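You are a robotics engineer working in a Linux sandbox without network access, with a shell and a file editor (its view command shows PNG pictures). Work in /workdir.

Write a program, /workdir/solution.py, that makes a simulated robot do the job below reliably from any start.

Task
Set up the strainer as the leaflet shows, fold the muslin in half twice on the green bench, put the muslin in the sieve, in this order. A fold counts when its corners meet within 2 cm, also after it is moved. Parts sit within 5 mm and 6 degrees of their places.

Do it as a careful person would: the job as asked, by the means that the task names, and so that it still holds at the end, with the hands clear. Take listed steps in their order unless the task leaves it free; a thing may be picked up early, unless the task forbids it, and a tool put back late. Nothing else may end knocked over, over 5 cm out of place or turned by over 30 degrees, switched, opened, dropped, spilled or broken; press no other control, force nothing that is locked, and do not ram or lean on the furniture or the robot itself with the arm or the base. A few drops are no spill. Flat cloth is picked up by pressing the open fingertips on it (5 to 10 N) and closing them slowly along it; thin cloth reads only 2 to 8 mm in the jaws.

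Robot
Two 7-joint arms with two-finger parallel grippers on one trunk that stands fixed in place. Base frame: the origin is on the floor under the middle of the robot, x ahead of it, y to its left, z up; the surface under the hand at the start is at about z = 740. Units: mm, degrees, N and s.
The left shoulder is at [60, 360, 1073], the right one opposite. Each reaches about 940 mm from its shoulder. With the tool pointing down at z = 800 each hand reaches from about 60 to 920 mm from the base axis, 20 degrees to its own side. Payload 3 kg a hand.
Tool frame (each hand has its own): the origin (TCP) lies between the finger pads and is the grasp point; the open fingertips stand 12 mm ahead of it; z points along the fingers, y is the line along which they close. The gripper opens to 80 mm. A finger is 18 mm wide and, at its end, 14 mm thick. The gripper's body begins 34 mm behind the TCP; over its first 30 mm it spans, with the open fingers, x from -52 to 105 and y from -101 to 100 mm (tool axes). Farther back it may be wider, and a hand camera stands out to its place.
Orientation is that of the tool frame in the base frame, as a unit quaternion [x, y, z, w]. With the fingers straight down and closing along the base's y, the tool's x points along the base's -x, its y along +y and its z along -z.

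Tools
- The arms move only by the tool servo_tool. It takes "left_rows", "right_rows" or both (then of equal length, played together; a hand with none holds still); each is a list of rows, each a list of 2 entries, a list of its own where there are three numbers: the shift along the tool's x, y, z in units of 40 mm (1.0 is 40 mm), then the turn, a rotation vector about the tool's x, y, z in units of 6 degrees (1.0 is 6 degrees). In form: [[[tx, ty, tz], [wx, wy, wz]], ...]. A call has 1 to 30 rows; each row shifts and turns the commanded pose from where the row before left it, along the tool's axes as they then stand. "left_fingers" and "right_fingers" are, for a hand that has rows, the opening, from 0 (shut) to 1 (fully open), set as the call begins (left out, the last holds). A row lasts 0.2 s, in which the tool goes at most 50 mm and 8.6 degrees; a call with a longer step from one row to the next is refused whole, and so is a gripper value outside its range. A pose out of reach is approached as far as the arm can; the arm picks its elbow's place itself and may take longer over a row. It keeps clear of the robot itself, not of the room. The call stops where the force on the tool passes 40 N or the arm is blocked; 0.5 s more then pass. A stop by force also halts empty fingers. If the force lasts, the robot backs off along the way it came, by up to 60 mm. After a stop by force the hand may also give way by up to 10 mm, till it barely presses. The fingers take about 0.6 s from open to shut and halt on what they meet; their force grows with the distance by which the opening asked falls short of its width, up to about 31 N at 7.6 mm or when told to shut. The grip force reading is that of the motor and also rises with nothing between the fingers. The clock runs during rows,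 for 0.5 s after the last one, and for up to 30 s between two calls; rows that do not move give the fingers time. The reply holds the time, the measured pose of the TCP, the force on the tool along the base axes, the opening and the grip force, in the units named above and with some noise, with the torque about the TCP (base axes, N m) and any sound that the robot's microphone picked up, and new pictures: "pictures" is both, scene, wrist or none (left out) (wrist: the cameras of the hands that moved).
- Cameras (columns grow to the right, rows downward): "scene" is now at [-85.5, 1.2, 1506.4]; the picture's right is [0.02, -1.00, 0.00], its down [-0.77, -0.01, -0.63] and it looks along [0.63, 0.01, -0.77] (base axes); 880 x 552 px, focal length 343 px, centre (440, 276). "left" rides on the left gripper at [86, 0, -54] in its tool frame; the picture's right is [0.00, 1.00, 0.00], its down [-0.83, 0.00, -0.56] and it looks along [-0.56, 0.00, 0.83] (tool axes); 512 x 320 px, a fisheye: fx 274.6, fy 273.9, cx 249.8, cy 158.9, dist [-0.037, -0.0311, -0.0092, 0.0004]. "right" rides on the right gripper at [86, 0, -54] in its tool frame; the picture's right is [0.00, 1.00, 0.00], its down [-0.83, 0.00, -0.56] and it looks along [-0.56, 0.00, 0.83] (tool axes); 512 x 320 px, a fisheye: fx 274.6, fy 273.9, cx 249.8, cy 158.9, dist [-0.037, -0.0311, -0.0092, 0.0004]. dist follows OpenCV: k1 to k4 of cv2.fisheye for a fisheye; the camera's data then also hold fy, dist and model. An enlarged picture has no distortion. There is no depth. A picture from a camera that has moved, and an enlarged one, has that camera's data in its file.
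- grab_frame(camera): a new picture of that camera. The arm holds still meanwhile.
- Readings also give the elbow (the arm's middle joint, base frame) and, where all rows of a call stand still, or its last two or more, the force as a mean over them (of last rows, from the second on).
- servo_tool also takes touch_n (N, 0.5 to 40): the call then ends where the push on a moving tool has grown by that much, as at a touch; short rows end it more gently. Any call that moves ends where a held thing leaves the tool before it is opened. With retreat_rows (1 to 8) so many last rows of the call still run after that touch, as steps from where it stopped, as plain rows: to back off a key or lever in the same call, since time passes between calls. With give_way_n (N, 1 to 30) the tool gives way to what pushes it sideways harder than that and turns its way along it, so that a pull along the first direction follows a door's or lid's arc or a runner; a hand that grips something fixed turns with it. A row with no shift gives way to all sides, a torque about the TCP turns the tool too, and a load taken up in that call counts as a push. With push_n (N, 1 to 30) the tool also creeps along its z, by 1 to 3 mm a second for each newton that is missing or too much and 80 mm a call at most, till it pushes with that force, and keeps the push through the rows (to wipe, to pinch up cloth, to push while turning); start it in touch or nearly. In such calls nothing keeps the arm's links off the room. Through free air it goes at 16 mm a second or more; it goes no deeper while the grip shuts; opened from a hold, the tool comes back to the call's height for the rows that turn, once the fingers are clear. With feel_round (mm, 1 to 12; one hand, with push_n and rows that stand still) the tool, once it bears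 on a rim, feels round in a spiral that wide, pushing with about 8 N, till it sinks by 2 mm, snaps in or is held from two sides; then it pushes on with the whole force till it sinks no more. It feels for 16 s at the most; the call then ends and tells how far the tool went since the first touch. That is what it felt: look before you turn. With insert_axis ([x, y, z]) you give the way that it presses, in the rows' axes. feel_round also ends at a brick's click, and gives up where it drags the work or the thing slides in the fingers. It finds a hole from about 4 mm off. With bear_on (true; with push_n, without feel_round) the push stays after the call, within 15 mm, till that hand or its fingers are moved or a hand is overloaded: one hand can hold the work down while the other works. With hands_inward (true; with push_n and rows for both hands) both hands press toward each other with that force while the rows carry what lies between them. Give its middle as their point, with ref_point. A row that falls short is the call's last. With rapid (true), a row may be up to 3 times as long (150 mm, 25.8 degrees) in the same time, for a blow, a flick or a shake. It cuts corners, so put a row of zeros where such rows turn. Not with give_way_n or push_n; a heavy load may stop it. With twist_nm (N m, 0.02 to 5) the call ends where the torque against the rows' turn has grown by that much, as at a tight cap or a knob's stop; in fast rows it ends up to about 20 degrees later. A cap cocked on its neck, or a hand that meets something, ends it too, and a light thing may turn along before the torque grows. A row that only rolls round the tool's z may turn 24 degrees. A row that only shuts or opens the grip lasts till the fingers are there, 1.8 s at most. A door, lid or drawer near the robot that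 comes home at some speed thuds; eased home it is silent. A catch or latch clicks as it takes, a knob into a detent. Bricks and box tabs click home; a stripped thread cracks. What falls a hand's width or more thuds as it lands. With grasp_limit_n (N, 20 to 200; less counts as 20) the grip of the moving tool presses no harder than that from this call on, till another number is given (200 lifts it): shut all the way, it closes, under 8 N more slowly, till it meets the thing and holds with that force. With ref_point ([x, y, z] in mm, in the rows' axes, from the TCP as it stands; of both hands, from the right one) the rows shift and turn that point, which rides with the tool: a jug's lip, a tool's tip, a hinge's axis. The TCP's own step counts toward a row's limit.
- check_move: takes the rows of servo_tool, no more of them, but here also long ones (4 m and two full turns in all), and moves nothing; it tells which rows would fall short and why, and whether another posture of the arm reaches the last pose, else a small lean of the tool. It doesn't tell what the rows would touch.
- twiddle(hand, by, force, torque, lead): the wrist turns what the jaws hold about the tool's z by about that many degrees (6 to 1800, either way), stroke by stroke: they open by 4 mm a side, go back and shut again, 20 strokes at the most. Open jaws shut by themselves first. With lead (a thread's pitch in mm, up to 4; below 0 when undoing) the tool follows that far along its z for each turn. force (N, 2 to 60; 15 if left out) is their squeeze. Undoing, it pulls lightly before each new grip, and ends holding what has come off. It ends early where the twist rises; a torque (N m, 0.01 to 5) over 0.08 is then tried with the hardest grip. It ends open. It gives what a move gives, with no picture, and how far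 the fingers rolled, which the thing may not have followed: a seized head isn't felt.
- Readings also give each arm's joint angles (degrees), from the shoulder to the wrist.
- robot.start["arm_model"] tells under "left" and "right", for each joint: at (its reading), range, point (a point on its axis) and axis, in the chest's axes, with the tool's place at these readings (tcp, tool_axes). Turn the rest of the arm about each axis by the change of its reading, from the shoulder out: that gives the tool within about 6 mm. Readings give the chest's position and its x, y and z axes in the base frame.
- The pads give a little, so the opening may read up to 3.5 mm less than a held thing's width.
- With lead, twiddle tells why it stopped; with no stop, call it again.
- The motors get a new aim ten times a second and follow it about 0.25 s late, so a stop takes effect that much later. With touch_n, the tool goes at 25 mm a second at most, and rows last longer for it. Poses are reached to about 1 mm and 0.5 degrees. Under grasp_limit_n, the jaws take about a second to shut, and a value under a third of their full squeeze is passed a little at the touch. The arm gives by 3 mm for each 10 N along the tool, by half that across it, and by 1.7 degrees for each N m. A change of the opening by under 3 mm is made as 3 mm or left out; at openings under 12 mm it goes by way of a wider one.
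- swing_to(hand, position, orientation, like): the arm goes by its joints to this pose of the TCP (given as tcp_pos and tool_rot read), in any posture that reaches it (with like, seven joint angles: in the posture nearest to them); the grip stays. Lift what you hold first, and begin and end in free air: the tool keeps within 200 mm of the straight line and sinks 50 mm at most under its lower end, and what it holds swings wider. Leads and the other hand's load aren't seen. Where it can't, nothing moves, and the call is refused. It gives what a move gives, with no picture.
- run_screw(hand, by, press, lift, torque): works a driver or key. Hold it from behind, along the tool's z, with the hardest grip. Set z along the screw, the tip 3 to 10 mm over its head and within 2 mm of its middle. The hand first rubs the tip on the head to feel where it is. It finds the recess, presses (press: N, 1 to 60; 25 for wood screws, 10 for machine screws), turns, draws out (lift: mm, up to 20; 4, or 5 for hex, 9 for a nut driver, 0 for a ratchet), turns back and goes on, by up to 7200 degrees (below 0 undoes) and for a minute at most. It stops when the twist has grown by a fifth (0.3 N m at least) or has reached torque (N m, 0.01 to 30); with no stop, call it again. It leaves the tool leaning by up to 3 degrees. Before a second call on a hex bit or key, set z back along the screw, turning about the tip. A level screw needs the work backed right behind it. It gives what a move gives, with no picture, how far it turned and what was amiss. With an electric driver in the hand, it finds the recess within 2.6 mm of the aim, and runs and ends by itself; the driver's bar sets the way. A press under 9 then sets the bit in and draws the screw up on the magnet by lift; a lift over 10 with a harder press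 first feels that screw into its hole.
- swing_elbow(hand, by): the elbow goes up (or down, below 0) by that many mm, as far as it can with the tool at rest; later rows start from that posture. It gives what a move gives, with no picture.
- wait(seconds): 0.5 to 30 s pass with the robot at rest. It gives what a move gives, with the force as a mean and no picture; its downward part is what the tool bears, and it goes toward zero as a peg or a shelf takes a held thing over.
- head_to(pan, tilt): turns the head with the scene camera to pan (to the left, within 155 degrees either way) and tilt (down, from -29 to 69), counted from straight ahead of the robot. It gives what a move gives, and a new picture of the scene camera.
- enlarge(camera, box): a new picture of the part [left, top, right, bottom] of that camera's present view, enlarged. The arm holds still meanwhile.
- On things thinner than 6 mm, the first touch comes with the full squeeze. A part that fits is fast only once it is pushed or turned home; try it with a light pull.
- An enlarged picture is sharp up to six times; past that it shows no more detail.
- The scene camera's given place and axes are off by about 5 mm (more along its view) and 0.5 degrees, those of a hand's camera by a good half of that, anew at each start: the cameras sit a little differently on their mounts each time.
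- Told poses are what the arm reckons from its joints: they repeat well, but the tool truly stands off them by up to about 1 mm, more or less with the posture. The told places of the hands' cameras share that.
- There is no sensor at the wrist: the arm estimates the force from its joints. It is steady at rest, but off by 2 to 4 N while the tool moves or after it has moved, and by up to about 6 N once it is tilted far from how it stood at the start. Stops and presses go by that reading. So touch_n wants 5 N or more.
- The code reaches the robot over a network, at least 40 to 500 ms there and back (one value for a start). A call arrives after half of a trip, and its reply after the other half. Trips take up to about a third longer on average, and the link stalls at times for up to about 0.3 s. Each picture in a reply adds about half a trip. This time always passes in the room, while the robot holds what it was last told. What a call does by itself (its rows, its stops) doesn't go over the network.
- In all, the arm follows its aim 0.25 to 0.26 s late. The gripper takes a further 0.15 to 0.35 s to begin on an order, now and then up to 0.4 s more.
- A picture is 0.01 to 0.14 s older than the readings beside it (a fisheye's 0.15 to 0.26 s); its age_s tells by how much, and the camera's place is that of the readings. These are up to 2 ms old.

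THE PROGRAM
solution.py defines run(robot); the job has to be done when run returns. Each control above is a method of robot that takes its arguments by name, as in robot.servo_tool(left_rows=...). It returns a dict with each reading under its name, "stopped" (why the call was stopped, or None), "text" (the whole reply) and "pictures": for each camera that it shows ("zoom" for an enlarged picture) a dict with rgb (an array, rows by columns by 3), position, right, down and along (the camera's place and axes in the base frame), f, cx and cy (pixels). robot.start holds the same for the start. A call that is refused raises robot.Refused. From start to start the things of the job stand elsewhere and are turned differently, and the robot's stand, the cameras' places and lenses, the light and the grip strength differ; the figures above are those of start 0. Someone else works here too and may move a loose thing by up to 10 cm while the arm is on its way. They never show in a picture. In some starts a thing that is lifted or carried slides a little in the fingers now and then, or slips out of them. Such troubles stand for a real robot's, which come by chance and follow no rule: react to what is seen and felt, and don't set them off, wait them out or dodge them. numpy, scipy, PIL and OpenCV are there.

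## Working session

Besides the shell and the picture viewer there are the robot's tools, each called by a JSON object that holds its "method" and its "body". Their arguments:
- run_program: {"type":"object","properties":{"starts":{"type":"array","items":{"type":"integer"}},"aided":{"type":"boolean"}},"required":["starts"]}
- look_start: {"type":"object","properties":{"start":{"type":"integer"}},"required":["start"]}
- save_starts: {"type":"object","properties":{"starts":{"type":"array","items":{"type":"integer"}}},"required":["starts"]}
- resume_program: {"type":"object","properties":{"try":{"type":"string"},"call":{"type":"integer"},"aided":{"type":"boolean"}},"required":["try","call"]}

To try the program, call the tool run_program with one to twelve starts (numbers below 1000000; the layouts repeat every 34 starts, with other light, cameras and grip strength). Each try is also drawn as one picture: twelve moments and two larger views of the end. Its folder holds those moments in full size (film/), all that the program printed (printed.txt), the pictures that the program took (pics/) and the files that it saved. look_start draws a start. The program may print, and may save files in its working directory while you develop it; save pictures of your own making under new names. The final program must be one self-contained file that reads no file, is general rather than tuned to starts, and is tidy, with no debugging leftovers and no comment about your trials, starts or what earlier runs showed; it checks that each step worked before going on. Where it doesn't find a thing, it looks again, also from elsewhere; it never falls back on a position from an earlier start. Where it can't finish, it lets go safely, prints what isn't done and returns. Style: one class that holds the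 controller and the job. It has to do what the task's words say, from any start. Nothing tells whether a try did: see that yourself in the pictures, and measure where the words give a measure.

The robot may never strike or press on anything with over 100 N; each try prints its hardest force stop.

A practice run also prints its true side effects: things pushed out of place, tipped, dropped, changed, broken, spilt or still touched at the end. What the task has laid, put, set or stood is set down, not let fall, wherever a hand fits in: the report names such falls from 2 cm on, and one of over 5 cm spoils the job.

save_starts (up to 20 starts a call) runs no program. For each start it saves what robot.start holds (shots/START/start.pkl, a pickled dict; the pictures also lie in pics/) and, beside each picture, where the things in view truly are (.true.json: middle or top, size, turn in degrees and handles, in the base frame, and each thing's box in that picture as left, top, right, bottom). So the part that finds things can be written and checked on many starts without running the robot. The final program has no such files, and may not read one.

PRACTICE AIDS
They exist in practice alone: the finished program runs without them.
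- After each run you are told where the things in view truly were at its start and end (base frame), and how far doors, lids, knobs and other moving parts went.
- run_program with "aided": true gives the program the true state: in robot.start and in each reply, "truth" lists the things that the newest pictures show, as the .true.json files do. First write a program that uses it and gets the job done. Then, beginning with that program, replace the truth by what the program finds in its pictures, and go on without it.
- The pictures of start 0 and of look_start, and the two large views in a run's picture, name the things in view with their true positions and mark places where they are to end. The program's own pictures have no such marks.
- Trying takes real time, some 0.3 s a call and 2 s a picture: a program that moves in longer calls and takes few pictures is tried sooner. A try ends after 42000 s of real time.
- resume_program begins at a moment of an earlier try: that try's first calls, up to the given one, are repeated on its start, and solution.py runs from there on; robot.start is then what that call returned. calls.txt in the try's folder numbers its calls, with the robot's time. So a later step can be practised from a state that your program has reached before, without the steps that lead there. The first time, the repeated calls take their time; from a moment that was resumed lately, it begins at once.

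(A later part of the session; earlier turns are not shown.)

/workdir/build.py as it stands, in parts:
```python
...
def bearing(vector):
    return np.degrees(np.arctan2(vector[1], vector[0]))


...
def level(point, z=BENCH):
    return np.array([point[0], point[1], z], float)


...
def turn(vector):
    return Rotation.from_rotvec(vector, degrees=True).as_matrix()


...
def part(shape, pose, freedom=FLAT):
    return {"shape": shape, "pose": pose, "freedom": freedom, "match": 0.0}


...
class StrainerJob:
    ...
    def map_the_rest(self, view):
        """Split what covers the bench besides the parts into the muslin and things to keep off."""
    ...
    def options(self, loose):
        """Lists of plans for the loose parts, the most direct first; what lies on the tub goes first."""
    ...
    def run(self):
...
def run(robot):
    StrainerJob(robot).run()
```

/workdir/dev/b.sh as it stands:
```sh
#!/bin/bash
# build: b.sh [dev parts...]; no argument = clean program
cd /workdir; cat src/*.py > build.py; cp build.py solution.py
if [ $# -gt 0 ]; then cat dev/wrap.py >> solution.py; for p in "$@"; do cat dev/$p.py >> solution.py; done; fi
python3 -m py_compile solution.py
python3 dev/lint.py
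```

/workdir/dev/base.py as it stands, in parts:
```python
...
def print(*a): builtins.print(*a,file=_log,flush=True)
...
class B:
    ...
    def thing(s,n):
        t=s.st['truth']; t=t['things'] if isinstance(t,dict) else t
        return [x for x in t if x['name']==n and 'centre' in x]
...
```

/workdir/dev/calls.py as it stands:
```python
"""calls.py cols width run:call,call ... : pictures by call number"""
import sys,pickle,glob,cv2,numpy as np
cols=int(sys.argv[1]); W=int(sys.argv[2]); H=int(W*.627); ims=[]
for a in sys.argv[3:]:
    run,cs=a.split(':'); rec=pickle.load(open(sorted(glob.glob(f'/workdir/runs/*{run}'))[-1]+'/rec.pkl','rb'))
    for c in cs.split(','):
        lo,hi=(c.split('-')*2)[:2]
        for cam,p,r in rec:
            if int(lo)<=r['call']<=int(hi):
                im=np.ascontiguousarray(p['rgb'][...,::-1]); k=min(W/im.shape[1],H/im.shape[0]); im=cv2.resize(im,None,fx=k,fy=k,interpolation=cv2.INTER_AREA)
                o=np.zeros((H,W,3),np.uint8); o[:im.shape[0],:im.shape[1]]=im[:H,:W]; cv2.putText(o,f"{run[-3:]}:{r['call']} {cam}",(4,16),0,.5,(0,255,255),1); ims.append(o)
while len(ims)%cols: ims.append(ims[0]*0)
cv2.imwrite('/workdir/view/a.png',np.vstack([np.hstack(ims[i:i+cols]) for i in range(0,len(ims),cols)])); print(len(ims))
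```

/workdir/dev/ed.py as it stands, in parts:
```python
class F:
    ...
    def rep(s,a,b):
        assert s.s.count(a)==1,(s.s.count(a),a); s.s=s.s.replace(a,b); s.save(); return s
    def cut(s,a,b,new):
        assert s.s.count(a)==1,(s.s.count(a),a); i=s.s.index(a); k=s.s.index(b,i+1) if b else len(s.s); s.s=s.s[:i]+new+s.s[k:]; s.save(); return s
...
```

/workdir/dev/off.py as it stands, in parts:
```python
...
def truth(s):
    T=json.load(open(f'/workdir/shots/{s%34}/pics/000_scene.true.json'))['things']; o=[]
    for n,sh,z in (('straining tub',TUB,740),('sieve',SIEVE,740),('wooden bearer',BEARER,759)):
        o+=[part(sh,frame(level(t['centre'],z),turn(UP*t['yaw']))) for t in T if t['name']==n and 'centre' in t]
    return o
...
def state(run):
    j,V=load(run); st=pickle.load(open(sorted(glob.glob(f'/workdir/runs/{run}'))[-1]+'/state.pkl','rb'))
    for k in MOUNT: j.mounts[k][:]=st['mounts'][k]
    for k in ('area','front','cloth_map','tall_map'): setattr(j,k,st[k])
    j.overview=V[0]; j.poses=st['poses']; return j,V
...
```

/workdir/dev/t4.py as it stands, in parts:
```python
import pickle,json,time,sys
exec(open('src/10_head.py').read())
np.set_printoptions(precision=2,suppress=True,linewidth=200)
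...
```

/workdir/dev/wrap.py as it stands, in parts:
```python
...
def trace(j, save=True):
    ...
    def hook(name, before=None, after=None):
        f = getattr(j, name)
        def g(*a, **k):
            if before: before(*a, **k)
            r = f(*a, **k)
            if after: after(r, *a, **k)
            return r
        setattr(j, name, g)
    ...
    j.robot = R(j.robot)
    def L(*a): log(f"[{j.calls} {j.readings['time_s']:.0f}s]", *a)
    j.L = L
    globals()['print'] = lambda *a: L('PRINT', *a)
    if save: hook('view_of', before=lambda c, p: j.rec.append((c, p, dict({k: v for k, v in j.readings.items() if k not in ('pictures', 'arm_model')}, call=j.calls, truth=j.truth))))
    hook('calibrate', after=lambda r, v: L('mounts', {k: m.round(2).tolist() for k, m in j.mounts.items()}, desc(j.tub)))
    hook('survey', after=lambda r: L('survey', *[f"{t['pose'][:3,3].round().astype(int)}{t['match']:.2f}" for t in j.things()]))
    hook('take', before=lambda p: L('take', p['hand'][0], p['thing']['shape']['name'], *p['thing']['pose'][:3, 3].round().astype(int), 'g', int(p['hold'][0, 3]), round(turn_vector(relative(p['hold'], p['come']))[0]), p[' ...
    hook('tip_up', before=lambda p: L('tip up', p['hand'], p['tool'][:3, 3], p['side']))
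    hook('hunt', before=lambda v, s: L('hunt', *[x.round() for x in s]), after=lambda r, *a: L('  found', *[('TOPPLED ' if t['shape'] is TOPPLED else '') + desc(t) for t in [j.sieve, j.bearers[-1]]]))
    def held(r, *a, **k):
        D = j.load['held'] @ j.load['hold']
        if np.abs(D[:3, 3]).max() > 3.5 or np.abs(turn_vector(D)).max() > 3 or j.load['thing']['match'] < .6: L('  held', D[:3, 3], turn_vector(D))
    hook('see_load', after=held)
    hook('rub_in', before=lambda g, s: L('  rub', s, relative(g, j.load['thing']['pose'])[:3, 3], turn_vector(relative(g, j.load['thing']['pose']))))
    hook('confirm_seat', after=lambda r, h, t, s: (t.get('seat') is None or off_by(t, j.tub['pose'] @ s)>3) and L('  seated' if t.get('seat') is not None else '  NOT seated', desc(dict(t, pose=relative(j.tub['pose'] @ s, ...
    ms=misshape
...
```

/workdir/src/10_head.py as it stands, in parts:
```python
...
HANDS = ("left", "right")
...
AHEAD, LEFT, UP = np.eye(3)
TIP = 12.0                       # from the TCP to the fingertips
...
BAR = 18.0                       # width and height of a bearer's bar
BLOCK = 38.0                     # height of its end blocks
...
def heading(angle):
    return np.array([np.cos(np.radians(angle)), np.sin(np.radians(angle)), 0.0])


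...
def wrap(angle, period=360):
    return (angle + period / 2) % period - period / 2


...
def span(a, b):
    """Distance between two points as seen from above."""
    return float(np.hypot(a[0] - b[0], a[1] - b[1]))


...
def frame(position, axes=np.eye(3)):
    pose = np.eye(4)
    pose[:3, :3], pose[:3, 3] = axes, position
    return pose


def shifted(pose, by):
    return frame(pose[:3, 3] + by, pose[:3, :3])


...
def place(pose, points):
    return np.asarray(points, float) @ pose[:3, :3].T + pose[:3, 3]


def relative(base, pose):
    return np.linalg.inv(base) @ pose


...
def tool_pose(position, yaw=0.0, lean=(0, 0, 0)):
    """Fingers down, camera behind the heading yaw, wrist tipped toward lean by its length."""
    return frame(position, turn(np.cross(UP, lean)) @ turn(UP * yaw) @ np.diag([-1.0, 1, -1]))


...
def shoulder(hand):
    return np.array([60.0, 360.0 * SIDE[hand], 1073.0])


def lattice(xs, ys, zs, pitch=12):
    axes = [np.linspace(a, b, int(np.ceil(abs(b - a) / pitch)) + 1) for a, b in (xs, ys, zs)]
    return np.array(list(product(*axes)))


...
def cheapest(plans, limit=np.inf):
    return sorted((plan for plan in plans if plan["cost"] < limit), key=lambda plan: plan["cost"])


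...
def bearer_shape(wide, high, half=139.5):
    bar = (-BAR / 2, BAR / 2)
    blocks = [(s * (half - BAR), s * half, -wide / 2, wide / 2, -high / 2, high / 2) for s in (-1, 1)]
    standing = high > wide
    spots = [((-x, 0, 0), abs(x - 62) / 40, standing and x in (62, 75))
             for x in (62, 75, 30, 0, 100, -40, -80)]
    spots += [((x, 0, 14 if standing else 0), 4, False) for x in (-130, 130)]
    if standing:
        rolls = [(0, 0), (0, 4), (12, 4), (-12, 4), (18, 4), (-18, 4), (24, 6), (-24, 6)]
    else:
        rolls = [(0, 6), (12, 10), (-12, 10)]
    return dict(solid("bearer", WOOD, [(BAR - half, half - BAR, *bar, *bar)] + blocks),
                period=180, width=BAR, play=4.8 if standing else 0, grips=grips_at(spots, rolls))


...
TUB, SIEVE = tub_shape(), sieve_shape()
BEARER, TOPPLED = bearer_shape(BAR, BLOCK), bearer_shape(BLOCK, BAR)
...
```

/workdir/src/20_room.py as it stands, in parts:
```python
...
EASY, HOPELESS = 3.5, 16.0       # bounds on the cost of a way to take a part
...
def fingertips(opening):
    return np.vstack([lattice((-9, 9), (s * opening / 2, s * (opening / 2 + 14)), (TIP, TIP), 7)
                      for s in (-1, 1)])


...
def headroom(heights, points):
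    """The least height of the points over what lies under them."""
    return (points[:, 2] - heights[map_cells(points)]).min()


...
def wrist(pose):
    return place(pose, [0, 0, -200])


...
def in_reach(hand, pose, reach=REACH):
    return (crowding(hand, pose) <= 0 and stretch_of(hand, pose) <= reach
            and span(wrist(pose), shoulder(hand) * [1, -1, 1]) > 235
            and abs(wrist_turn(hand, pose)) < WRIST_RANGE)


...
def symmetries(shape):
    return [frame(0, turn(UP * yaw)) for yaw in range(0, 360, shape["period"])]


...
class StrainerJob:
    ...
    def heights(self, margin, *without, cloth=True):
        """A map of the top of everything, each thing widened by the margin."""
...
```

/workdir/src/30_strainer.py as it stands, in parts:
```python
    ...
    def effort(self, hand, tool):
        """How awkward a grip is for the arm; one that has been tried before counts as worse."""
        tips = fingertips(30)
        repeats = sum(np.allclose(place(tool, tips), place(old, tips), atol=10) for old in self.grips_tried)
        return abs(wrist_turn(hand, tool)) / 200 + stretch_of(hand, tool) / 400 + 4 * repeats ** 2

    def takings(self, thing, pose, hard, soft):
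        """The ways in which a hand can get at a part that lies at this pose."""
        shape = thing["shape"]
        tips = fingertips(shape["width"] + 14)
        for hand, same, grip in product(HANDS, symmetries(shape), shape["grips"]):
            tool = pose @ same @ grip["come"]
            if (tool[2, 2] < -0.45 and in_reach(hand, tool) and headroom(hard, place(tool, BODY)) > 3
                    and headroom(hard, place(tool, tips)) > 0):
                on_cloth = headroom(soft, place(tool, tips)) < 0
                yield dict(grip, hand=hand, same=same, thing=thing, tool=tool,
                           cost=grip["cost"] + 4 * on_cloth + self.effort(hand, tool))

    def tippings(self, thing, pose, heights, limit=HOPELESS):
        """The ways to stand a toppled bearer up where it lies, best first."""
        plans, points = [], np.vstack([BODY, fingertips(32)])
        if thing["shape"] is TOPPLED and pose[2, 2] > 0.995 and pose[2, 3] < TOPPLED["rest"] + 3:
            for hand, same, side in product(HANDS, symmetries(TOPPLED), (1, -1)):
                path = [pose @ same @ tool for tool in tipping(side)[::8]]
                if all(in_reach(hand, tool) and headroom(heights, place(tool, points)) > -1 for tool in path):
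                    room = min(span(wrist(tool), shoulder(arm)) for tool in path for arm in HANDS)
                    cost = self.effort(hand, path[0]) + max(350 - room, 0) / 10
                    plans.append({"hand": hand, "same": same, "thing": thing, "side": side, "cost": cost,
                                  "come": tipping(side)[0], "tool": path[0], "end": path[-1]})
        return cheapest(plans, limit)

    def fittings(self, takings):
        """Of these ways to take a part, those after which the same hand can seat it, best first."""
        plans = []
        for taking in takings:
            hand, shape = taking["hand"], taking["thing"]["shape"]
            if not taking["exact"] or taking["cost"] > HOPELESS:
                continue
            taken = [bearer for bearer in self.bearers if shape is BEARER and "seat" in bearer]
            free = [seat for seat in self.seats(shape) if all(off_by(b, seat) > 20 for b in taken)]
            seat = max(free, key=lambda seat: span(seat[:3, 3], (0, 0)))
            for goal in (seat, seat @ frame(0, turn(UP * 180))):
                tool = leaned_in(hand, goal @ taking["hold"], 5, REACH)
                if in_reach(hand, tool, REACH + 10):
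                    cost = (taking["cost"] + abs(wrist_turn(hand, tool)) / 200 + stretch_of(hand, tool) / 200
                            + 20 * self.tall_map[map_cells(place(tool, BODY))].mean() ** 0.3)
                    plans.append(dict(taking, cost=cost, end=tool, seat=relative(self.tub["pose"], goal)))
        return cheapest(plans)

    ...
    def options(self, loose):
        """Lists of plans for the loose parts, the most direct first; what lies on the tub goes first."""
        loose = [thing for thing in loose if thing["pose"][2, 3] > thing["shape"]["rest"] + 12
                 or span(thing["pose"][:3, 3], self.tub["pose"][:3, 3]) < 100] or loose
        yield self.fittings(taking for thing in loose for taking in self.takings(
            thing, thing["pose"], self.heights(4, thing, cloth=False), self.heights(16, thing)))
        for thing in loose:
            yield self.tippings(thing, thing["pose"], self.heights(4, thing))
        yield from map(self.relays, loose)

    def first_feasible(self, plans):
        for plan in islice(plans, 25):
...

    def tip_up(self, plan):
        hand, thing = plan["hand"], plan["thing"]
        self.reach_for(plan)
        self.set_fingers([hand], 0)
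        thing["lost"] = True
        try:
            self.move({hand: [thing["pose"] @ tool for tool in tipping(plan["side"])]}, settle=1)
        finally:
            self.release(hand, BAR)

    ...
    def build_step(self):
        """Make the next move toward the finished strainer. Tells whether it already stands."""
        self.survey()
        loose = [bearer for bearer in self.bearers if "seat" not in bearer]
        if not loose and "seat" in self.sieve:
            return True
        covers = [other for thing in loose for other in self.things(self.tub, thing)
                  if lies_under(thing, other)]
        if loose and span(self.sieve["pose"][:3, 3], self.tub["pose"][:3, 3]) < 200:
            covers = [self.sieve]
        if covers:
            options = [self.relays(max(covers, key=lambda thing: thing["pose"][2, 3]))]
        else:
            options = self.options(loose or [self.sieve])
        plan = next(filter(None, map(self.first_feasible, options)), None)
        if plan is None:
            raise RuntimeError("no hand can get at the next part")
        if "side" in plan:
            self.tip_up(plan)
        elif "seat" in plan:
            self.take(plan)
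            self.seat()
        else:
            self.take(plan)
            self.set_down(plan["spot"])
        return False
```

```bash
cd /workdir && sed -n 1,326p src/20_room.py
```

```text
# ---------------------------------------------------------------- room for the hands

MAP_CELL = 4.0
MAP = ground_grid((0, -1100), (1300, 1100), MAP_CELL)
TALL = BENCH + 270               # what is not recognised counts as high as the leaflet
REACH = 788.0                    # from the shoulder to the wrist
WRIST_RANGE = 150.0
EASY, HOPELESS = 3.5, 16.0       # bounds on the cost of a way to take a part
PARKED = {hand: tool_pose([300, 640 * SIDE[hand], 1120], -20 * SIDE[hand]) for hand in HANDS}
PARKED_JOINTS = [-49, -33, 0, 144, 0, 69, -69]
# A posture with the elbow outward and all joints off their ends, for a hand straight ahead of its shoulder.
OPEN_JOINTS = np.array([-38, 30, 45, 100, -24, 60, 0])


# The undersides of the gripper's body, its camera and the wrist, in the tool's frame.
BODY = np.vstack([lattice((-52, 52), (-101, 101), (-34, -34)),
                  lattice((52, 108), (-28, 28), (-34, -34)),
                  lattice((-85, 85), (-85, 85), (-140, -140), 24)])


def fingertips(opening):
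    return np.vstack([lattice((-9, 9), (s * opening / 2, s * (opening / 2 + 14)), (TIP, TIP), 7)
                      for s in (-1, 1)])


def map_cells(points):
    cells = np.round((points - MAP[0, 0])[..., :2] / MAP_CELL).astype(int)
    return tuple(np.moveaxis(np.clip(cells, 0, np.subtract(MAP.shape[:2], 1)), -1, 0))


def headroom(heights, points):
    """The least height of the points over what lies under them."""
    return (points[:, 2] - heights[map_cells(points)]).min()


def wrist_turn(hand, pose):
    """About how far the last joint stands from the middle of its range."""
    return wrap(tool_yaw(pose) - bearing(pose[:3, 3] - shoulder(hand)) + 45 * SIDE[hand])


def wrist(pose):
    return place(pose, [0, 0, -200])


def stretch_of(hand, pose):
    return np.linalg.norm(wrist(pose) - shoulder(hand))


def crowding(hand, pose):
    """By how much the wrist is nearer to the shoulder than the elbow can fold."""
    drop = shoulder(hand)[2] - wrist(pose)[2]
    return 88 + np.sqrt(max(232 ** 2 - drop ** 2, 0)) - span(wrist(pose), shoulder(hand))


def in_reach(hand, pose, reach=REACH):
    return (crowding(hand, pose) <= 0 and stretch_of(hand, pose) <= reach
            and span(wrist(pose), shoulder(hand) * [1, -1, 1]) > 235
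            and abs(wrist_turn(hand, pose)) < WRIST_RANGE)


def leaned_in(hand, pose, most=25.0, reach=REACH - 25):
    """The pose with the wrist tipped toward the shoulder, or away, as far as the reach calls for."""
    lean = np.clip(np.array([stretch_of(hand, pose) - reach, crowding(hand, pose) + 5]) / 3.3, 0, most)
    toward = unit(level(shoulder(hand) - pose[:3, 3], 0))
    return frame(pose[:3, 3], turn(np.cross(UP, toward) * (lean[0] - lean[1])) @ pose[:3, :3])


def sweep(hand, start, goal, bow=0, pace=150):
    """Poses from start to goal, turning the way that the wrist allows, bowed toward the robot."""
    azimuths = [bearing(pose[:3, 3] - shoulder(hand)) for pose in (start, goal)]
    yaw = wrist_turn(hand, goal) - wrist_turn(hand, start) + azimuths[1] - azimuths[0]
    unturned = frame(goal[:3, 3], turn(-UP * yaw) @ goal[:3, :3])
    length = max(np.linalg.norm(goal[:3, 3] - start[:3, 3]) + 2 * abs(bow), 4.6 * abs(yaw))
    poses = []
    for share in np.linspace(0, 1, int(length / pace) + 2):
        pose, bulge = between(start, unturned, share), np.sin(np.pi * share)
        pose = frame(pose[:3, 3] - bow * bulge * AHEAD, turn(UP * yaw * share) @ pose[:3, :3])
        outward = unit(level(pose[:3, 3] - shoulder(hand), 0))
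        poses.append(shifted(pose, outward * np.clip(350 - stretch_of(hand, pose), 0, 160 * bulge)))
    return poses


def symmetries(shape):
    return [frame(0, turn(UP * yaw)) for yaw in range(0, 360, shape["period"])]


def off_by(thing, pose):
    """How far the ends of a part lie from where they would at this pose."""
    marks = np.array([(120, 0, 0), (-120, 0, 0), (0, 120, 0), (0, -120, 0)])[:len(symmetries(thing["shape"]))]
    return min(np.linalg.norm(place(relative(pose, thing["pose"] @ same), marks) - marks, axis=1).max()
               for same in symmetries(thing["shape"]))


def rest_at(z, views, thing, others):
    """Fit a part that all but lies level at this height again, as resting there."""
    resting = frame(level(thing["pose"][:3, 3], z), turn(UP * bearing(thing["pose"][:3, 0])))
    if off_by(thing, resting) < 4.5 and thing["pose"][2, 2] > 0.98:
        thing.update(pose=resting, freedom=FLAT)
        fit(views, [thing], others, reaches=(6, 3, 3))


def lies_under(thing, other):
    edges = thing["shape"]["edges"]
    points = place(relative(other["pose"], thing["pose"]), edges[:, 0] - 2 * (edges[:, 1] + edges[:, 2]))
    upward = other["pose"][2:3, :3]
    return np.isfinite(first_hits(points[:, None, None], upward, other["shape"]["boxes"])).any()


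def tipping(side):
    """The tool's poses, in a toppled bearer's frame, that stand it up by the wing of an end block."""
    pivot = frame([0, -side * BLOCK / 2, -BAR / 2])
    tips = tool_pose([130.5, side * 17.2, -1.5], 90 * side, 42 * side * LEFT)
    grip = relative(pivot, tips @ frame([0, 0, -TIP]))
    return [pivot @ frame(0, turn(AHEAD * side * angle)) @ grip for angle in range(0, 81, 5)]


# ---------------------------------------------------------------- handling cloth

# Stations of the hand in the second fold: share of the way, height, forward lean.
FOLDING_OVER = ((0.03, 15, -13), (0.09, 25, 11), (0.2, 36, 25), (0.36, 43, 28),
                (0.55, 45, 26), (0.75, 42, 20), (0.92, 30, 16), (1, 17, 15))
# Stations of the hand with the packet: distance from where it lies, height, share of HANG, forward lean.
LIFTING_OFF = ((15, 40, 0.3, -10), (60, 110, 0.6, 0), (100, 180, 0.85, 0), (110, 245, 0.85, 0))
LAYING_IN = ((275, 235, 0.8, 0), (270, 210, 0.8, 0), (235, 168, 0.7, 5), (185, 130, 0.65, 10),
             (125, 95, 0.6, 15), (75, 72, 0.6, 15), (40, 56, 0.55, 12), (16, 34, 0.35, 10), (0, 14, 0.1, 10))


def tip_pose(point, height, yaw, lean=(0, 0, 0)):
    """A tool pose given by the place of the fingertips and their height over the bench."""
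    return tool_pose(level(point, BENCH + height), yaw, lean) @ frame([0, 0, -TIP])


def hand_pair(back, middle, height, yaw=0.0, lean=0.0):
    """Both hands back to back at the ends of a crease, the left one toward the heading yaw.

    They lean back and to the left as given, the left one more where its reach calls for it.
    """
    arm = heading(yaw) * (CLOTH / 2 - 21)
    far = [tip_pose(middle + arm, height, yaw - 180, (-back, lean + more, 0)) for more in range(30)]
    return {"left": next((pose for pose in far if stretch_of("left", pose) < REACH - 3), far[-1]),
            "right": tip_pose(middle - arm, height, yaw, (-back, lean, 0))}


def in_step(stations):
    return {hand: [station[hand] for station in stations] for hand in stations[0]}


def scoop_pose(spot, ahead, height, tilt, opening=0.0):
    """Jaws tipped toward the robot, given by the tip of the nearer pad as counted from a spot."""
    return tip_pose(spot + ahead * AHEAD, height, 90, -tilt * AHEAD) @ frame([0, -opening / 2, 0])


def pushing_pose(middle, behind, course):
    """Fingertips on the bench behind a point; they trail, so as not to jam, till they head for the robot."""
    lean = 14 * abs(heading(course)[1])
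    return tip_pose(middle - behind * heading(course), 0.4 + lean / 8, course, lean * heading(course))


def hanging_pose(point, height, yaw, share, side, lean):
    """The hand on the packet's corner, from lying square to yaw (share 0) to hanging (share 1)."""
    yaw += side * share * HANG
    return tip_pose(point, height, yaw, share * HANG * heading(yaw) + lean)


def laying_arc(top, bottom):
    """Shares of the way and heights by which hanging cloth is laid down trailing."""
    angles = np.linspace(0, np.pi / 2, 10)
    return list(zip(0.75 * np.sin(angles) + angles / (2 * np.pi), bottom + (top - bottom) * np.cos(angles)))


class StrainerJob:
    """The controller of both arms and the job that it does with them."""

    def __init__(self, robot):
        self.robot = robot
        self.mishaps = (RuntimeError, ValueError, IndexError, robot.Refused)
        self.readings = dict(robot.start)
        self.mounts = {camera: np.zeros(6) for camera in MOUNT}
        self.bench_tints = {}
        self.overview = None
        self.area = None
        self.front = None
        self.tub = self.sieve = None
        self.bearers = []
        self.cloth_map = self.tall_map = np.zeros(MAP.shape[:2], bool)
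        self.cloth = None
        self.pulls = chain([(0, 1)], cycle([(3, 1), (0, 2)]))
        self.open_side = -90.0
        self.ledge = OVERHANG
        self.load = None
        self.grips_tried = []

    # ------------------------------------------------------------ moving

    def pose(self, hand):
        axes = Rotation.from_quat(self.readings[hand + "_tool_rot"]).as_matrix()
        return frame(self.readings[hand + "_tcp_pos"], axes)

    def opening(self, hand):
        return self.readings[hand + "_opening"]

    def servo(self, **arguments):
        """One call of the arms. Tells whether it ended at a touch; any other stop is an error."""
        reply = self.robot.servo_tool(**arguments)
        self.readings.update(reply)
        touched = "touch_n" in arguments and "asked" in (reply["stopped"] or "")
        if reply["stopped"] and not touched:
            raise RuntimeError(reply["stopped"])
        return touched

    def move(self, paths, step=49, opening=None, settle=0, **options):
        """Lead the hands, in step, through their poses by at most step mm a row."""
        paths = {hand: [self.pose(hand), *np.reshape(path, (-1, 4, 4))]
                 for hand, path in paths.items()}
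        rows = {hand: [] for hand in paths}
        for leg in range(1, max(map(len, paths.values()))):
            ends = {hand: (path + [path[-1]] * leg)[leg - 1:leg + 1] for hand, path in paths.items()}
            count = int(max(max(np.linalg.norm(b[:3, 3] - a[:3, 3]) / step,
                                np.linalg.norm(turn_vector(relative(a, b))) / 8.4)
                            for a, b in ends.values())) + 1
            for hand, (a, b) in ends.items():
                rows[hand] += [between(a, b, (i + 1) / count) for i in range(count)]
        rows = {hand: rows_through([paths[hand][0], *poses] + poses[-1:] * settle)
                for hand, poses in rows.items()}
        for first in range(0, max(map(len, rows.values())), 30):
            arguments = {hand + "_rows": rows[hand][first:first + 30] for hand in rows}
            if opening is not None and first == 0:
                arguments.update({hand + "_fingers": opening / 80 for hand in rows})
            if self.servo(**arguments, **options):
                return True
        if any(span(path[-1][:3, 3], self.pose(hand)[:3, 3]) > 12 for hand, path in paths.items()):
            raise RuntimeError("an arm fell short of its goal")
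        return False

    def set_fingers(self, hands, opening, rows=4, **options):
        for hand in hands:
            options.update({hand + "_rows": [STILL] * rows, hand + "_fingers": opening / 80})
        self.servo(**options)

    def shift(self, hands, by, **options):
        return self.move({hand: shifted(self.pose(hand), by) for hand in hands}, **options)

    def route(self, hand, goal, heights, load=(), margin=40):
        """Poses that take a hand and the points of its load over everything, the lowest way."""
        points = np.vstack([BODY, fingertips(self.opening(hand)), np.reshape(load, (-1, 3))])
        routes = []
        for bow in (0, -70, 70, 140, 210) if len(load) else (0,):
            poses = sweep(hand, self.pose(hand), goal, bow, 32 if len(load) else 37)
            if bow > 0 and min(pose[0, 3] for pose in poses) < min(self.area[0, 0] + 70, poses[0][0, 3]):
                continue
            levels = [pose[2, 3] + max(margin - headroom(heights, place(pose, points)), 0)
                      for pose in poses]
            levels = ndimage.maximum_filter1d(levels, 3)
            apart = np.abs(np.arange(len(poses)) - np.arange(len(poses))[:, None])
            levels = (levels - 30 * apart).max(1)
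            routes.append((levels.max() + abs(bow) / 7, list(map(at_height, poses, levels))))
        return min(routes, key=lambda route: route[0])[1] + [goal]

    def travel(self, goals, **options):
        heights = self.heights(24)
        goals = {hand: goal for hand, goal in goals.items()
                 if not np.allclose(place(goal, BODY), place(self.pose(hand), BODY), atol=3)
                 or options}
        if goals:
            self.move({hand: self.route(hand, goal, heights) for hand, goal in goals.items()},
                      **options)

    def can_follow(self, hand, poses):
        """Whether the arm could go through these poses from where it is."""
        poses = [self.pose(hand), *poses]
        path = poses[:1] + [pose for a, b in zip(poses, poses[1:]) for pose in sweep(hand, a, b, 0, 220)[1:]]
        return "every row" in self.robot.check_move(**{hand + "_rows": rows_through(path)[:30]})["text"]

    def swing(self, hand, goal, posture):
        self.readings.update(self.robot.swing_to(
            hand=hand, position=goal[:3, 3].tolist(), like=posture,
            orientation=Rotation.from_matrix(goal[:3, :3]).as_quat().tolist()))

    def swing_in(self, hand, goal):
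        """Take a parked arm over the bench in the posture that suits work near its front edge."""
        inward = -SIDE[hand] * bearing(goal[:3, 3] - shoulder(hand))
        self.swing(hand, goal, (OPEN_JOINTS + inward * np.eye(7)[0]).tolist())

    def park(self, hands=HANDS):
        """Take the arms out of the way and out of the head's view; by their joints where rows fall short."""
        try:
            self.travel({hand: PARKED[hand] for hand in hands})
        except RuntimeError:
            if self.readings["stopped"] or any(self.pose(hand)[2, 3] < BENCH + 190 for hand in hands):
                raise
        for hand in hands:
            if np.abs(np.subtract(self.readings[hand + "_joint angles"], PARKED_JOINTS)).max() > 25:
                self.swing(hand, PARKED[hand], PARKED_JOINTS)

    def raise_elbow(self, hand):
        self.readings.update(self.robot.swing_elbow(hand=hand, by=250))

    def joint_places(self, hand):
        model = self.robot.start["arm_model"][hand]
        pose = frame(self.readings["chest position"], np.transpose(self.readings["chest axes"]))
        places = []
        for point, axis, zero, angle in zip(model["point"], model["axis"], model["at"],
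                                            self.readings[hand + "_joint angles"]):
            places.append(place(pose, point))
            pose = pose @ frame(point, turn(unit(axis) * (angle - zero))) @ frame(np.negative(point))
        return places

    # ------------------------------------------------------------ looking

    def arms_mask(self, view):
        """The pixels of the head's view that the arms may cover."""
        mask = np.zeros(view["colours"].shape, np.uint8)
        ball = unit(list(product((-1, 0, 1), repeat=3)))
        eye = camera_pose(view)
        for hand in HANDS:
            tool = self.pose(hand)
            joints = [level(shoulder(hand)), *self.joint_places(hand), place(tool, [0, 0, -240])]
            clouds = [np.vstack([a + 115 * ball, b + 115 * ball]) for a, b in zip(joints, joints[1:])]
            for cloud in clouds + [place(tool, np.vstack([BODY, fingertips(80)]))]:
                cloud = cloud[(cloud - eye[:3, 3]) @ eye[:3, 2] > 20]
                if len(cloud):
                    cv2.fillConvexPoly(mask, cv2.convexHull(np.int32(project(view, cloud)).T.copy()), 1)
        return mask > 0
```

```bash
cd /workdir && sed -n 356,489p src/20_room.py; python3 dev/calls.py 4 400 114_start3018:60,61,66,124,128,133,152,163 ; cp view/a.png view/b.png; python3 dev/calls.py 3 500 114_start3066:56,60,85
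```

```text
        height, width = self.overview["colours"].shape
        box = np.clip([columns.min(), rows.min(), columns.max(), rows.max()], 0, [width, height] * 2)
        reply = self.robot.enlarge(camera="scene", box=box.astype(int).tolist())
        return self.view_of("scene", reply["pictures"]["zoom"])

    def zoom_on(self, point, radius):
        return self.zoom(point - radius, point + radius)

    def things(self, *without):
        return [thing for thing in (self.tub, self.sieve, *self.bearers)
                if thing is not None and not any(thing is other for other in without)]

    def heights(self, margin, *without, cloth=True):
        """A map of the top of everything, each thing widened by the margin."""
        heights = np.full(self.tall_map.shape, BENCH, np.float32)
        if cloth:
            heights[self.cloth_map] += 30
        heights[self.tall_map] = TALL
        for hand in HANDS:
            cv2.circle(heights, np.int32(map_cells(shoulder(hand))[::-1]), int(100 / MAP_CELL), TALL, -1)
        for thing in self.things(*without):
            for box in thing["shape"]["boxes"]:
                corners = place(thing["pose"], list(product(*box.T)))
                layer = np.zeros_like(heights)
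                cv2.fillConvexPoly(layer, cv2.convexHull(np.int32(map_cells(corners)[::-1]).T.copy()),
                                   corners[:, 2].max())
                heights = np.maximum(heights, layer)
        size = 2 * round(margin / MAP_CELL) + 1
        return cv2.dilate(heights, cv2.getStructuringElement(cv2.MORPH_ELLIPSE, (size, size)))

    def find_bench(self):
        green = ndimage.binary_opening(colours_at(self.overview, MAP) == GREEN, iterations=4)
        pieces, _ = ndimage.label(green)
        points = MAP[green & (np.bincount(pieces.ravel())[pieces] > 0.15 * green.sum())]
        if not len(points):
            raise RuntimeError("the green bench is not in view")
        self.area = np.percentile(points[:, :2], [0.5, 99.5], axis=0)

    def search(self, view, shape, count):
        """Up to count wooden parts of this shape that stand on the bench and are not known yet."""
        poses = likely_poses(view, shape, [WOOD], self.area, self.things(), count + 2)
        found = [part(shape, pose) for pose in poses]
        for thing in found:
            fit([view], [thing], self.things())
        found.sort(key=lambda thing: -thing["match"])
        return [thing for thing in found[:count] if thing["match"] > 0.55]

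    def find_tub(self, view):
        """Search the bench for the tub with whatever has been seated on it."""
        riders = [thing for thing in self.things() if "seat" in thing]
        options = [part(TUB, pose) for pose in
                   likely_poses(view, TUB, [CREAM, WOOD] if self.tub else [CREAM], self.area, [], 3)]
        for option in options:
            if self.tub:
                option["pose"] = max((option["pose"] @ same for same in symmetries(TUB)),
                                     key=lambda pose: pose[:3, 0] @ self.tub["pose"][:3, 0])
            for reaches in ((24, 16, 10), (6, 3, 3)):
                seated = [part(rider["shape"], option["pose"] @ rider["seat"]) for rider in riders]
                fit([view], [option], seated, reaches)
        options = [option for option in options if option["match"] > 0.5]
        if not options:
            raise RuntimeError("the tub is not to be seen")
        self.tub = max(options, key=lambda option: option["match"])
        if not riders:
            self.face_notches([view])

    def face_notches(self, views):
        """Of the tub's two pairs of walls, settle on the one that shows the notches."""
        options = [part(TUB, self.tub["pose"] @ frame(0, turn(UP * yaw))) for yaw in (0, 90)]
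        for option in options:
            fit(views, [option], reaches=(3, 3))
        self.tub.update(max(options, key=lambda option: option["match"]))

    def track(self, view, thing):
        """Tells whether a part is still about where it was; keeps the finer pose if it has not moved."""
        before, marks = thing["pose"], thing["shape"]["edges"][:, 0]
        fit([view], [thing], self.things(thing), reaches=(8, 4, 3))
        if thing["match"] < 0.55 or np.abs(place(before, marks) - place(thing["pose"], marks)).max() < 3:
            thing["pose"] = before
        return thing["match"] >= 0.55

    def still_there(self, view, thing):
        if "seat" not in thing:
            return "lost" not in thing and self.track(view, thing)
        thing["pose"] = self.tub["pose"] @ thing["seat"]
        return filled(view, thing, self.things(thing)) > 0.7

    def missing(self):
        return [SIEVE] * (self.sieve is None) + [BEARER] * (len(NOTCHES) - len(self.bearers))

    def survey(self):
        """Check where everything is, with the arms out of the head's view."""
        self.park()
        view = self.zoom(*self.area)
        if not self.track(view, self.tub):
            self.find_tub(view)
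        gone = [thing for thing in self.things(self.tub) if not self.still_there(view, thing)]
        left = self.things(self.tub, *gone)
        self.sieve = next((thing for thing in left if thing["shape"] is SIEVE), None)
        self.bearers = [thing for thing in left if thing["shape"] is not SIEVE]
        if self.missing():
            self.hunt(view, [thing["pose"][:3, 3] for thing in gone])
        self.map_the_rest(view)

    def hunt(self, view, spots):
        """Look from all round for the missing parts, which may lie any way: at these spots, then all over."""
        front = self.area[0, 0]
        for x, y, _ in spots + [(front + 190, y, 0) for y in (-480, -200, 80, 360)]:
            spot = level((np.clip(x, front + 100, 800), y), BENCH + 60)
            views = [view] + self.look_round({"left" if y > 0 else "right": spot})
            for shape in self.missing():
                self.make_out(views, spot, shape)
            if not self.missing():
                return
        raise RuntimeError(f"a {self.missing()[0]['name']} is nowhere to be seen")

    def make_out(self, views, spot, shape):
        options = [part(shape, pose, FREE) for cloud in stray_wood(views, spot, self.things())[:3]
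                   for pose in free_poses(shape, cloud)]
        for option in options:
            fit(views, [option], self.things(), reaches=(20, 12, 6))
        options = sorted(options, key=lambda option: -option["match"])[:4]
        for option in options:
            fit(views, [option], self.things(), reaches=(10, 6, 3, 3))
        best = dict(max(options, key=lambda option: option["match"], default={"match": 0}), freedom=FLAT)
        if best["match"] < 0.6:
            return
        if shape is SIEVE:
            self.sieve = best
        else:
            best = right_way_up(best)
            self.bearers.append(best)
        rest_at(best["shape"]["rest"], views, best, self.things(best))

8
3
```

View /workdir/view/b.png

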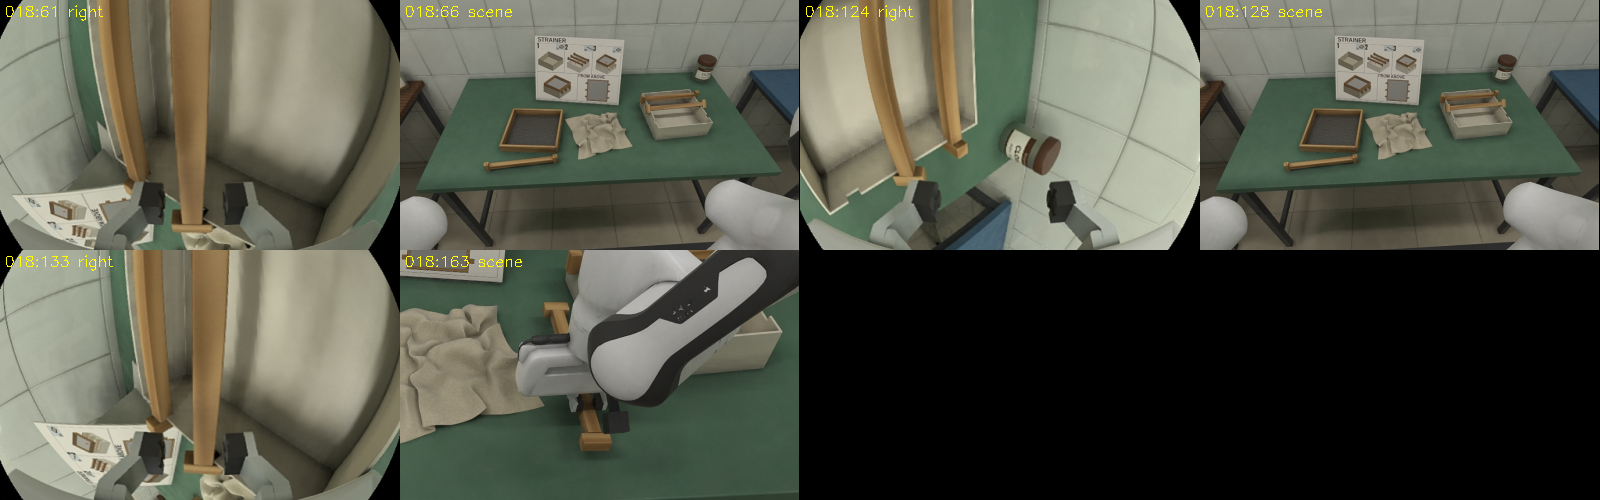

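View /workdir/view/a.png

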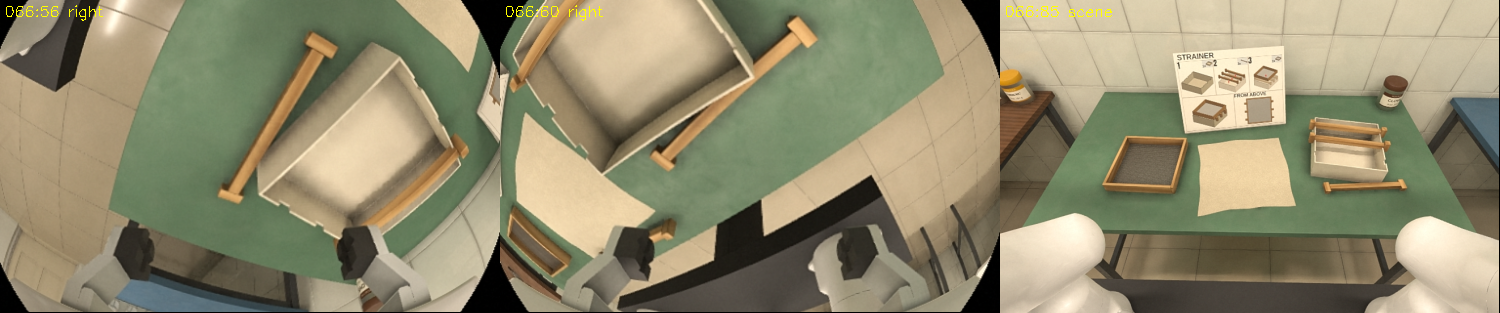

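```bash
cd /workdir && ls dev; cat dev/embed.py dev/r3.py; head -c 600 dev/st.py; echo; cat dev/r2.py 2>/dev/null | head -30; sed -n 44,52p runs/114_start3018/calls.txt | cut -c1-120;  sed -n 49,55p runs/114_start3066/calls.txt | cut -c1-120
```

```text
b.sh
base.py
calls.py
col.py
e1.py
e10.py
e11.py
e12.py
e13.py
e14.py
e15.py
e16.py
e17.py
e18.py
e2.py
e3.py
e4.py
e5.py
e6.py
e7.py
e8.py
e9.py
ed.py
embed.py
expo.py
full.py
ht.py
kin.py
last.py
lg.sh
lint.py
list.py
mk.sh
mont.py
off.py
p.py
pk.py
q.py
r1.py
r2.py
r3.py
r4.py
r5.py
r6.py
r7.py
r8.py
r9.py
rs.py
sheet.py
src_bak1
src_bak3
src_bak4
src_bak5
st.py
sum.sh
sv.py
t1.py
t2.py
t3.py
t4.py
t5.py
t6.py
t7.py
t8.py
tops.py
wrap.py
x1.py
x2.py
x3.py
x4.py
x5.py
x6.py
import sys,glob,base64,zlib,pickle
run=sorted(glob.glob(f'/workdir/runs/{sys.argv[1]}'))[-1]
b=base64.b85encode(zlib.compress(open(run+'/'+(sys.argv[2] if len(sys.argv)>2 else 'state')+'.pkl','rb').read())).decode()
open('/workdir/dev/st.py','w').write(f'''
import base64,zlib
def restore(robot):
    st=pickle.loads(zlib.decompress(base64.b85decode({b!r})))
    if 'arm_model' not in robot.start: robot.start['arm_model']={pickle.load(open('/workdir/shots/0/start.pkl','rb'))['arm_model']!r}
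    j=StrainerJob(robot); trace(j)
    for k in ('mounts','area','front','cloth_map','tall_map'): setattr(j,k,st[k])
    P=st['poses']; j.tub=part(TUB,P[0]); j.sieve=part(SIEVE,P[1]); j.bearers=[part(BEARER,p) for p in P[2:]]
    for t in j.things(j.tub):
        if t['pose'][2,3]>800: t['seat']=relative(P[0],t['pose'])
    j.overview=j.look('scene'); return j
''')
def run(robot):
    j=restore(robot)
    try:
        j.repeat(j.muslin_step,20); j.repeat(j.inspect,1); j.park(); j.zoom_on(j.sieve['pose'][:3,3],170); j.L('END')
    except Exception: log(*[l for l in traceback.format_exc().splitlines() if "^" not in l][-3:])
    finally: dump(j)

import base64,zlib
def restore(robot):
    st=pickle.loads(zlib.decompress(base64.b85decode('c%1Fhe{7s}9l-In>kpbrU>VL|Bns%#NSsW`HrVVPD<fu?O*2HJ$t>4$;}-fW*E@9)<HY`;dPd@&0wFO3@ec^dB0+JBq0J0`sL($IQG*Kj2bdYaFlI=E)awroDcc@&eeUtOd%gZ>@7m{{`+Pso`#|&5rA-YBz7}+rTL*?pgT;|x{&mYpUv4lLl-CZH28Q>q@97&V<kk<A`iuLrg+g|JP<}^GA=fuFI8rQ>`ijB9pxm->Wl(M#yl(N5gF&WYEa-0R4JLx!L1(5h(>fO9+sZB1755M4=0DQ3cXKd#^WuM3l^eGPyLRo`F;}thBhyd}dMCRtxn=6(8-Mxw>Y0z+P(HkA>yhd2owMb`FMaZTGxtC9_+7In{xIEjPUo>buRk??(^sDP^b=40Diu^dR&MUk?JWlR)_nW?5c!TbkFch4(|d-e+E?|gNq4<)#ly!w+LV6m@WI(bTb@mAII;DE17H7f>hL31{qWVx9!lMveXV`R(~mCRw571``uyqcx}|yaq
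def run(robot):
    j=StrainerJob(robot); trace(j)
    try:
        j.get_bearings(); j.repeat(j.build_step,10); j.L('DONE')
    except Exception: log(*[l for l in traceback.format_exc().splitlines() if "^" not in l][-3:])
    finally: dump(j)
44 74.4 s grab_frame
45 75.6 s servo_tool
46 81.7 s servo_tool
47 83.3 s servo_tool
48 87.3 s servo_tool
49 92.4 s swing_to
50 92.6 s enlarge
51 97.8 s servo_tool
52 98.0 s grab_frame
49 81.3 s grab_frame
50 82.5 s servo_tool
51 83.7 s servo_tool
52 85.6 s servo_tool
53 88.5 s servo_tool
54 88.7 s enlarge
55 92.9 s servo_tool
```

```bash
cd /workdir && python3 - <<'E'
exec(open('/workdir/dev/ed.py').read())
F('src/10_head.py').rep('''    spots += [((x, 0, 14 if standing else 0), 4, False) for x in (-130, 130)]
    if standing:
''','''    if standing:
        spots += [((x, 0, 14), 4, False) for x in (-130, 130)]
''').rep('''        rolls = [(0, 6), (12, 10), (-12, 10)]
''','''        rolls = [(0, 6), (12, 10), (-12, 10), (20, 12), (-20, 12)]
''')
F('src/20_room.py').rep('''# The undersides of the gripper's body, its camera and the wrist, in the tool's frame.
BODY = np.vstack([lattice((-52, 52), (-101, 101), (-34, -34)),
''','''# The gripper's body with its flanks, its camera and the wrist from below, in the tool's frame.
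BODY = np.vstack([lattice((-52, 52), (-101, 101), (-34, -34)),
                  *(lattice((-52, 52), (y, y), (-50, -82), 16) for y in (-101, 101)),
''').rep('''def tipping(side):
    """The tool's poses, in a toppled bearer's frame, that stand it up by the wing of an end block."""
    pivot = frame([0, -side * BLOCK / 2, -BAR / 2])
    tips = tool_pose([130.5, side * 17.2, -1.5], 90 * side, 42 * side * LEFT)
    grip = relative(pivot, tips @ frame([0, 0, -TIP]))
''','''def lies_flat(shape, pose):
    return pose[2, 2] > 0.995 and pose[2, 3] < shape["rest"] + 3


def wing_grip(shape, side):
    """The tool's pose, in a bearer's frame, on the wing of an end block and leaning out to this side."""
    spot, lean = ([130.5, side * 17.2, -1.5], 42) if shape is TOPPLED else ([130.5, 0, 13], 20)
    return tool_pose(spot, 90 * side, lean * side * LEFT) @ frame([0, 0, -TIP])


def tipping(side):
    """The tool's poses, in a toppled bearer's frame, that stand it up."""
    pivot = frame([0, -side * BLOCK / 2, -BAR / 2])
    grip = relative(pivot, wing_grip(TOPPLED, side))
''')
f=F('src/30_strainer.py')
f.rep('''                on_cloth = headroom(soft, place(tool, tips)) < 0
                yield dict(grip, hand=hand, same=same, thing=thing, tool=tool,
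                           cost=grip["cost"] + 4 * on_cloth + self.effort(hand, tool))
''','''                on_cloth = headroom(soft, place(tool, tips)) < 0
                heeling = max(abs(tool[2, 1]) - 0.42, 0)
                yield dict(grip, hand=hand, same=same, thing=thing, tool=tool,
                           cost=grip["cost"] + 4 * on_cloth + 30 * heeling + self.effort(hand, tool))

    def leadings(self, thing, pose, heights, path):
        """The ways to lead a bearer by an end block along a path that is given in its own frame."""
        points = np.vstack([BODY, fingertips(BAR + 14)])
        for hand, same in product(HANDS, symmetries(BEARER)):
            tools = [pose @ same @ path[i] for i in (0, len(path) // 2, -1)]
            if all(in_reach(hand, tool) and headroom(heights, place(tool, points)) > -1 for tool in tools):
                room = min(span(wrist(tool), shoulder(arm)) for tool in tools for arm in HANDS)
                yield {"hand": hand, "same": same, "thing": thing, "path": path, "come": path[0],
                       "tool": tools[0], "end": tools[-1],
                       "cost": self.effort(hand, tools[0]) + max(350 - room, 0) / 10}
''')
f.cut('''        plans, points = [], np.vstack([BODY, fingertips(32)])''','''    def fittings(''','''        if thing["shape"] is not TOPPLED or not lies_flat(TOPPLED, pose):
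            return []
        return cheapest(chain(*(self.leadings(thing, pose, heights, tipping(s)) for s in (1, -1))), limit)

    def slidings(self, thing):
        """Ways to slide a bearer out of a tight place to where a hand has room to take it."""
        shape, pose = thing["shape"], thing["pose"]
        if shape is SIEVE or not lies_flat(shape, pose):
            return
        bare, hard, roomy = (self.heights(margin, thing, cloth=False) for margin in (0, 4, 12))
        for length, side, course in product((60, 100, 140, 180), (1, -1), (90, 45, 135, 0, 180, -45, -135)):
            path = [shifted(wing_grip(shape, side), share * (length * heading(side * course) + UP))
                    for share in (0, 0.5, 1)]
            for plan in cheapest(self.leadings(thing, pose, hard, path), HOPELESS):
                way = (plan["end"] - plan["tool"])[:3, 3]
                swept = np.vstack([place(pose, shape["edges"][:, 0]) + way * i / 4 for i in range(1, 5)])
                if (headroom(bare, swept) > -3 and (swept[:, :2] > self.area[0]).all()
                        and (swept[:, :2] < self.area[1]).all()
                        and any(self.takings(thing, shifted(pose, way), roomy, roomy))):
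                    yield plan

''')
f.rep('''        yield from map(self.relays, loose)
''','''        yield from map(self.relays, loose)
        yield from map(self.slidings, loose)
''').rep('''    def tip_up(self, plan):
''','''    def lead(self, plan):
        """Grip an end block and take it along its path; the bearer is then looked for anew."""
''').rep('''for tool in tipping(plan["side"])]}, settle=1)''','''for tool in plan["path"]]}, step=12, settle=1)''').rep('''        if "side" in plan:
            self.tip_up(plan)''','''        if "path" in plan:
            self.lead(plan)''')
F('dev/wrap.py').rep("hook('tip_up', before=lambda p: L('tip up', p['hand'], p['tool'][:3, 3], p['side']))","hook('lead', before=lambda p: L('tip up' if len(p['path'])>3 else 'slide', p['hand'], p['tool'][:3, 3], p['end'][:3, 3]))")
E
grep -n "def fittings" src/30_strainer.py; dev/b.sh full; cat dev/ed.py; grep -n "def right_way_up" -A12 src/10_head.py
```

```text
63:    def fittings(self, takings):
class F:
    def __init__(s,p): s.p='/workdir/'+p; s.s=open(s.p).read()
    def rep(s,a,b):
        assert s.s.count(a)==1,(s.s.count(a),a); s.s=s.s.replace(a,b); s.save(); return s
    def cut(s,a,b,new):
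        assert s.s.count(a)==1,(s.s.count(a),a); i=s.s.index(a); k=s.s.index(b,i+1) if b else len(s.s); s.s=s.s[:i]+new+s.s[k:]; s.save(); return s
    def save(s): open(s.p,'w').write(s.s)
451:def right_way_up(bearer):
452-    """The same bearer as a standing or a toppled one, whichever has its z axis most nearly up."""
453-    return max((dict(bearer, shape=shape, pose=bearer["pose"] @ frame(0, turn(AHEAD * 90 * k)))
454-                for k, shape in enumerate([BEARER, TOPPLED] * 2)), key=lambda option: option["pose"][2, 2])
```

```bash
cd /workdir && cat > dev/mc.py <<'E'
exec(open('/workdir/dev/off.py').read())
from multiprocessing import Pool
import collections
def one(run):
    s=int(run.split('start')[1]); j,V=state(run); T=truth(s); rng=np.random.default_rng(s)
    if [t['shape']['name'] for t in T]!=['tub','sieve']+['bearer']*3: return []
    j.tub,j.sieve,j.bearers=T[0],T[1],T[2:]; j.map_the_rest(V[1]); B=T[2:]; out=[]
    while len(out)<30:
        k=rng.integers(3); j.bearers=[b for i,b in enumerate(B) if i!=k and rng.random()<.4]
        sh=(BEARER,TOPPLED)[rng.random()<.7]; u=rng.random()**.5
        p=B[k]['pose'][:3,3]*(1-u)+u*j.tub['pose'][:3,3]+rng.normal(0,45,3)
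        P=frame(level(p,sh['rest']),turn(UP*rng.choice([90,bearing(j.tub['pose'][:3,0])])+UP*rng.normal(0,20)))
        E=place(P,sh['edges'][:,0])
        if headroom(j.heights(0,cloth=False),E)<-3 or (E[:,:2]<j.area[0]).any(): continue
        t=part(sh,P); j.bearers=[t]; t0=time.process_time()
        kind=next((i for i,o in enumerate(j.options([t])) if next(iter(o),None)),-1)
        R=relative(j.tub['pose'],P)
        out.append((kind,sh is TOPPLED,s,p[:2].round(),round(bearing(P[:3,0])),R[:2,3].round(),round(bearing(R[:3,0])),round(time.process_time()-t0,1)))
    return out
if __name__=='__main__':
    runs=[r.split('/')[-1] for p in ('114','109') for r in glob.glob(f'/workdir/runs/{p}_*')]
    O=sum(Pool(6).map(one,runs),[])
    print(collections.Counter(o[:2] for o in O), max(o[-1] for o in O))
    for o in O:
        if o[0]<0: print(o)
E
nproc; time OMP_NUM_THREADS=1 python3 dev/mc.py
```

```text
2
Counter({(2, True): 278, (0, False): 180, (1, True): 68, (3, True): 34, (2, False): 34, (-1, True): 6}) 0.5
(-1, True, 3018, array([ 574., -528.]), 101, array([-67., 162.]), 7, 0.1)
(-1, True, 3025, array([ 583., -456.]), 119, array([-152.,   60.]), 93, 0.1)
(-1, True, 1032, array([ 736., -111.]), 75, array([272., -94.]), -30, 0.1)
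(-1, True, 1043, array([ 427., -394.]), 105, array([170., -76.]), -122, 0.1)
(-1, True, 1036, array([ 382., -357.]), 90, array([ -97., -158.]), 143, 0.1)
(-1, True, 1032, array([ 736., -111.]), 75, array([272., -94.]), -30, 0.1)
real	1m8.892s
user	2m9.206s
sys	0m4.846s
```

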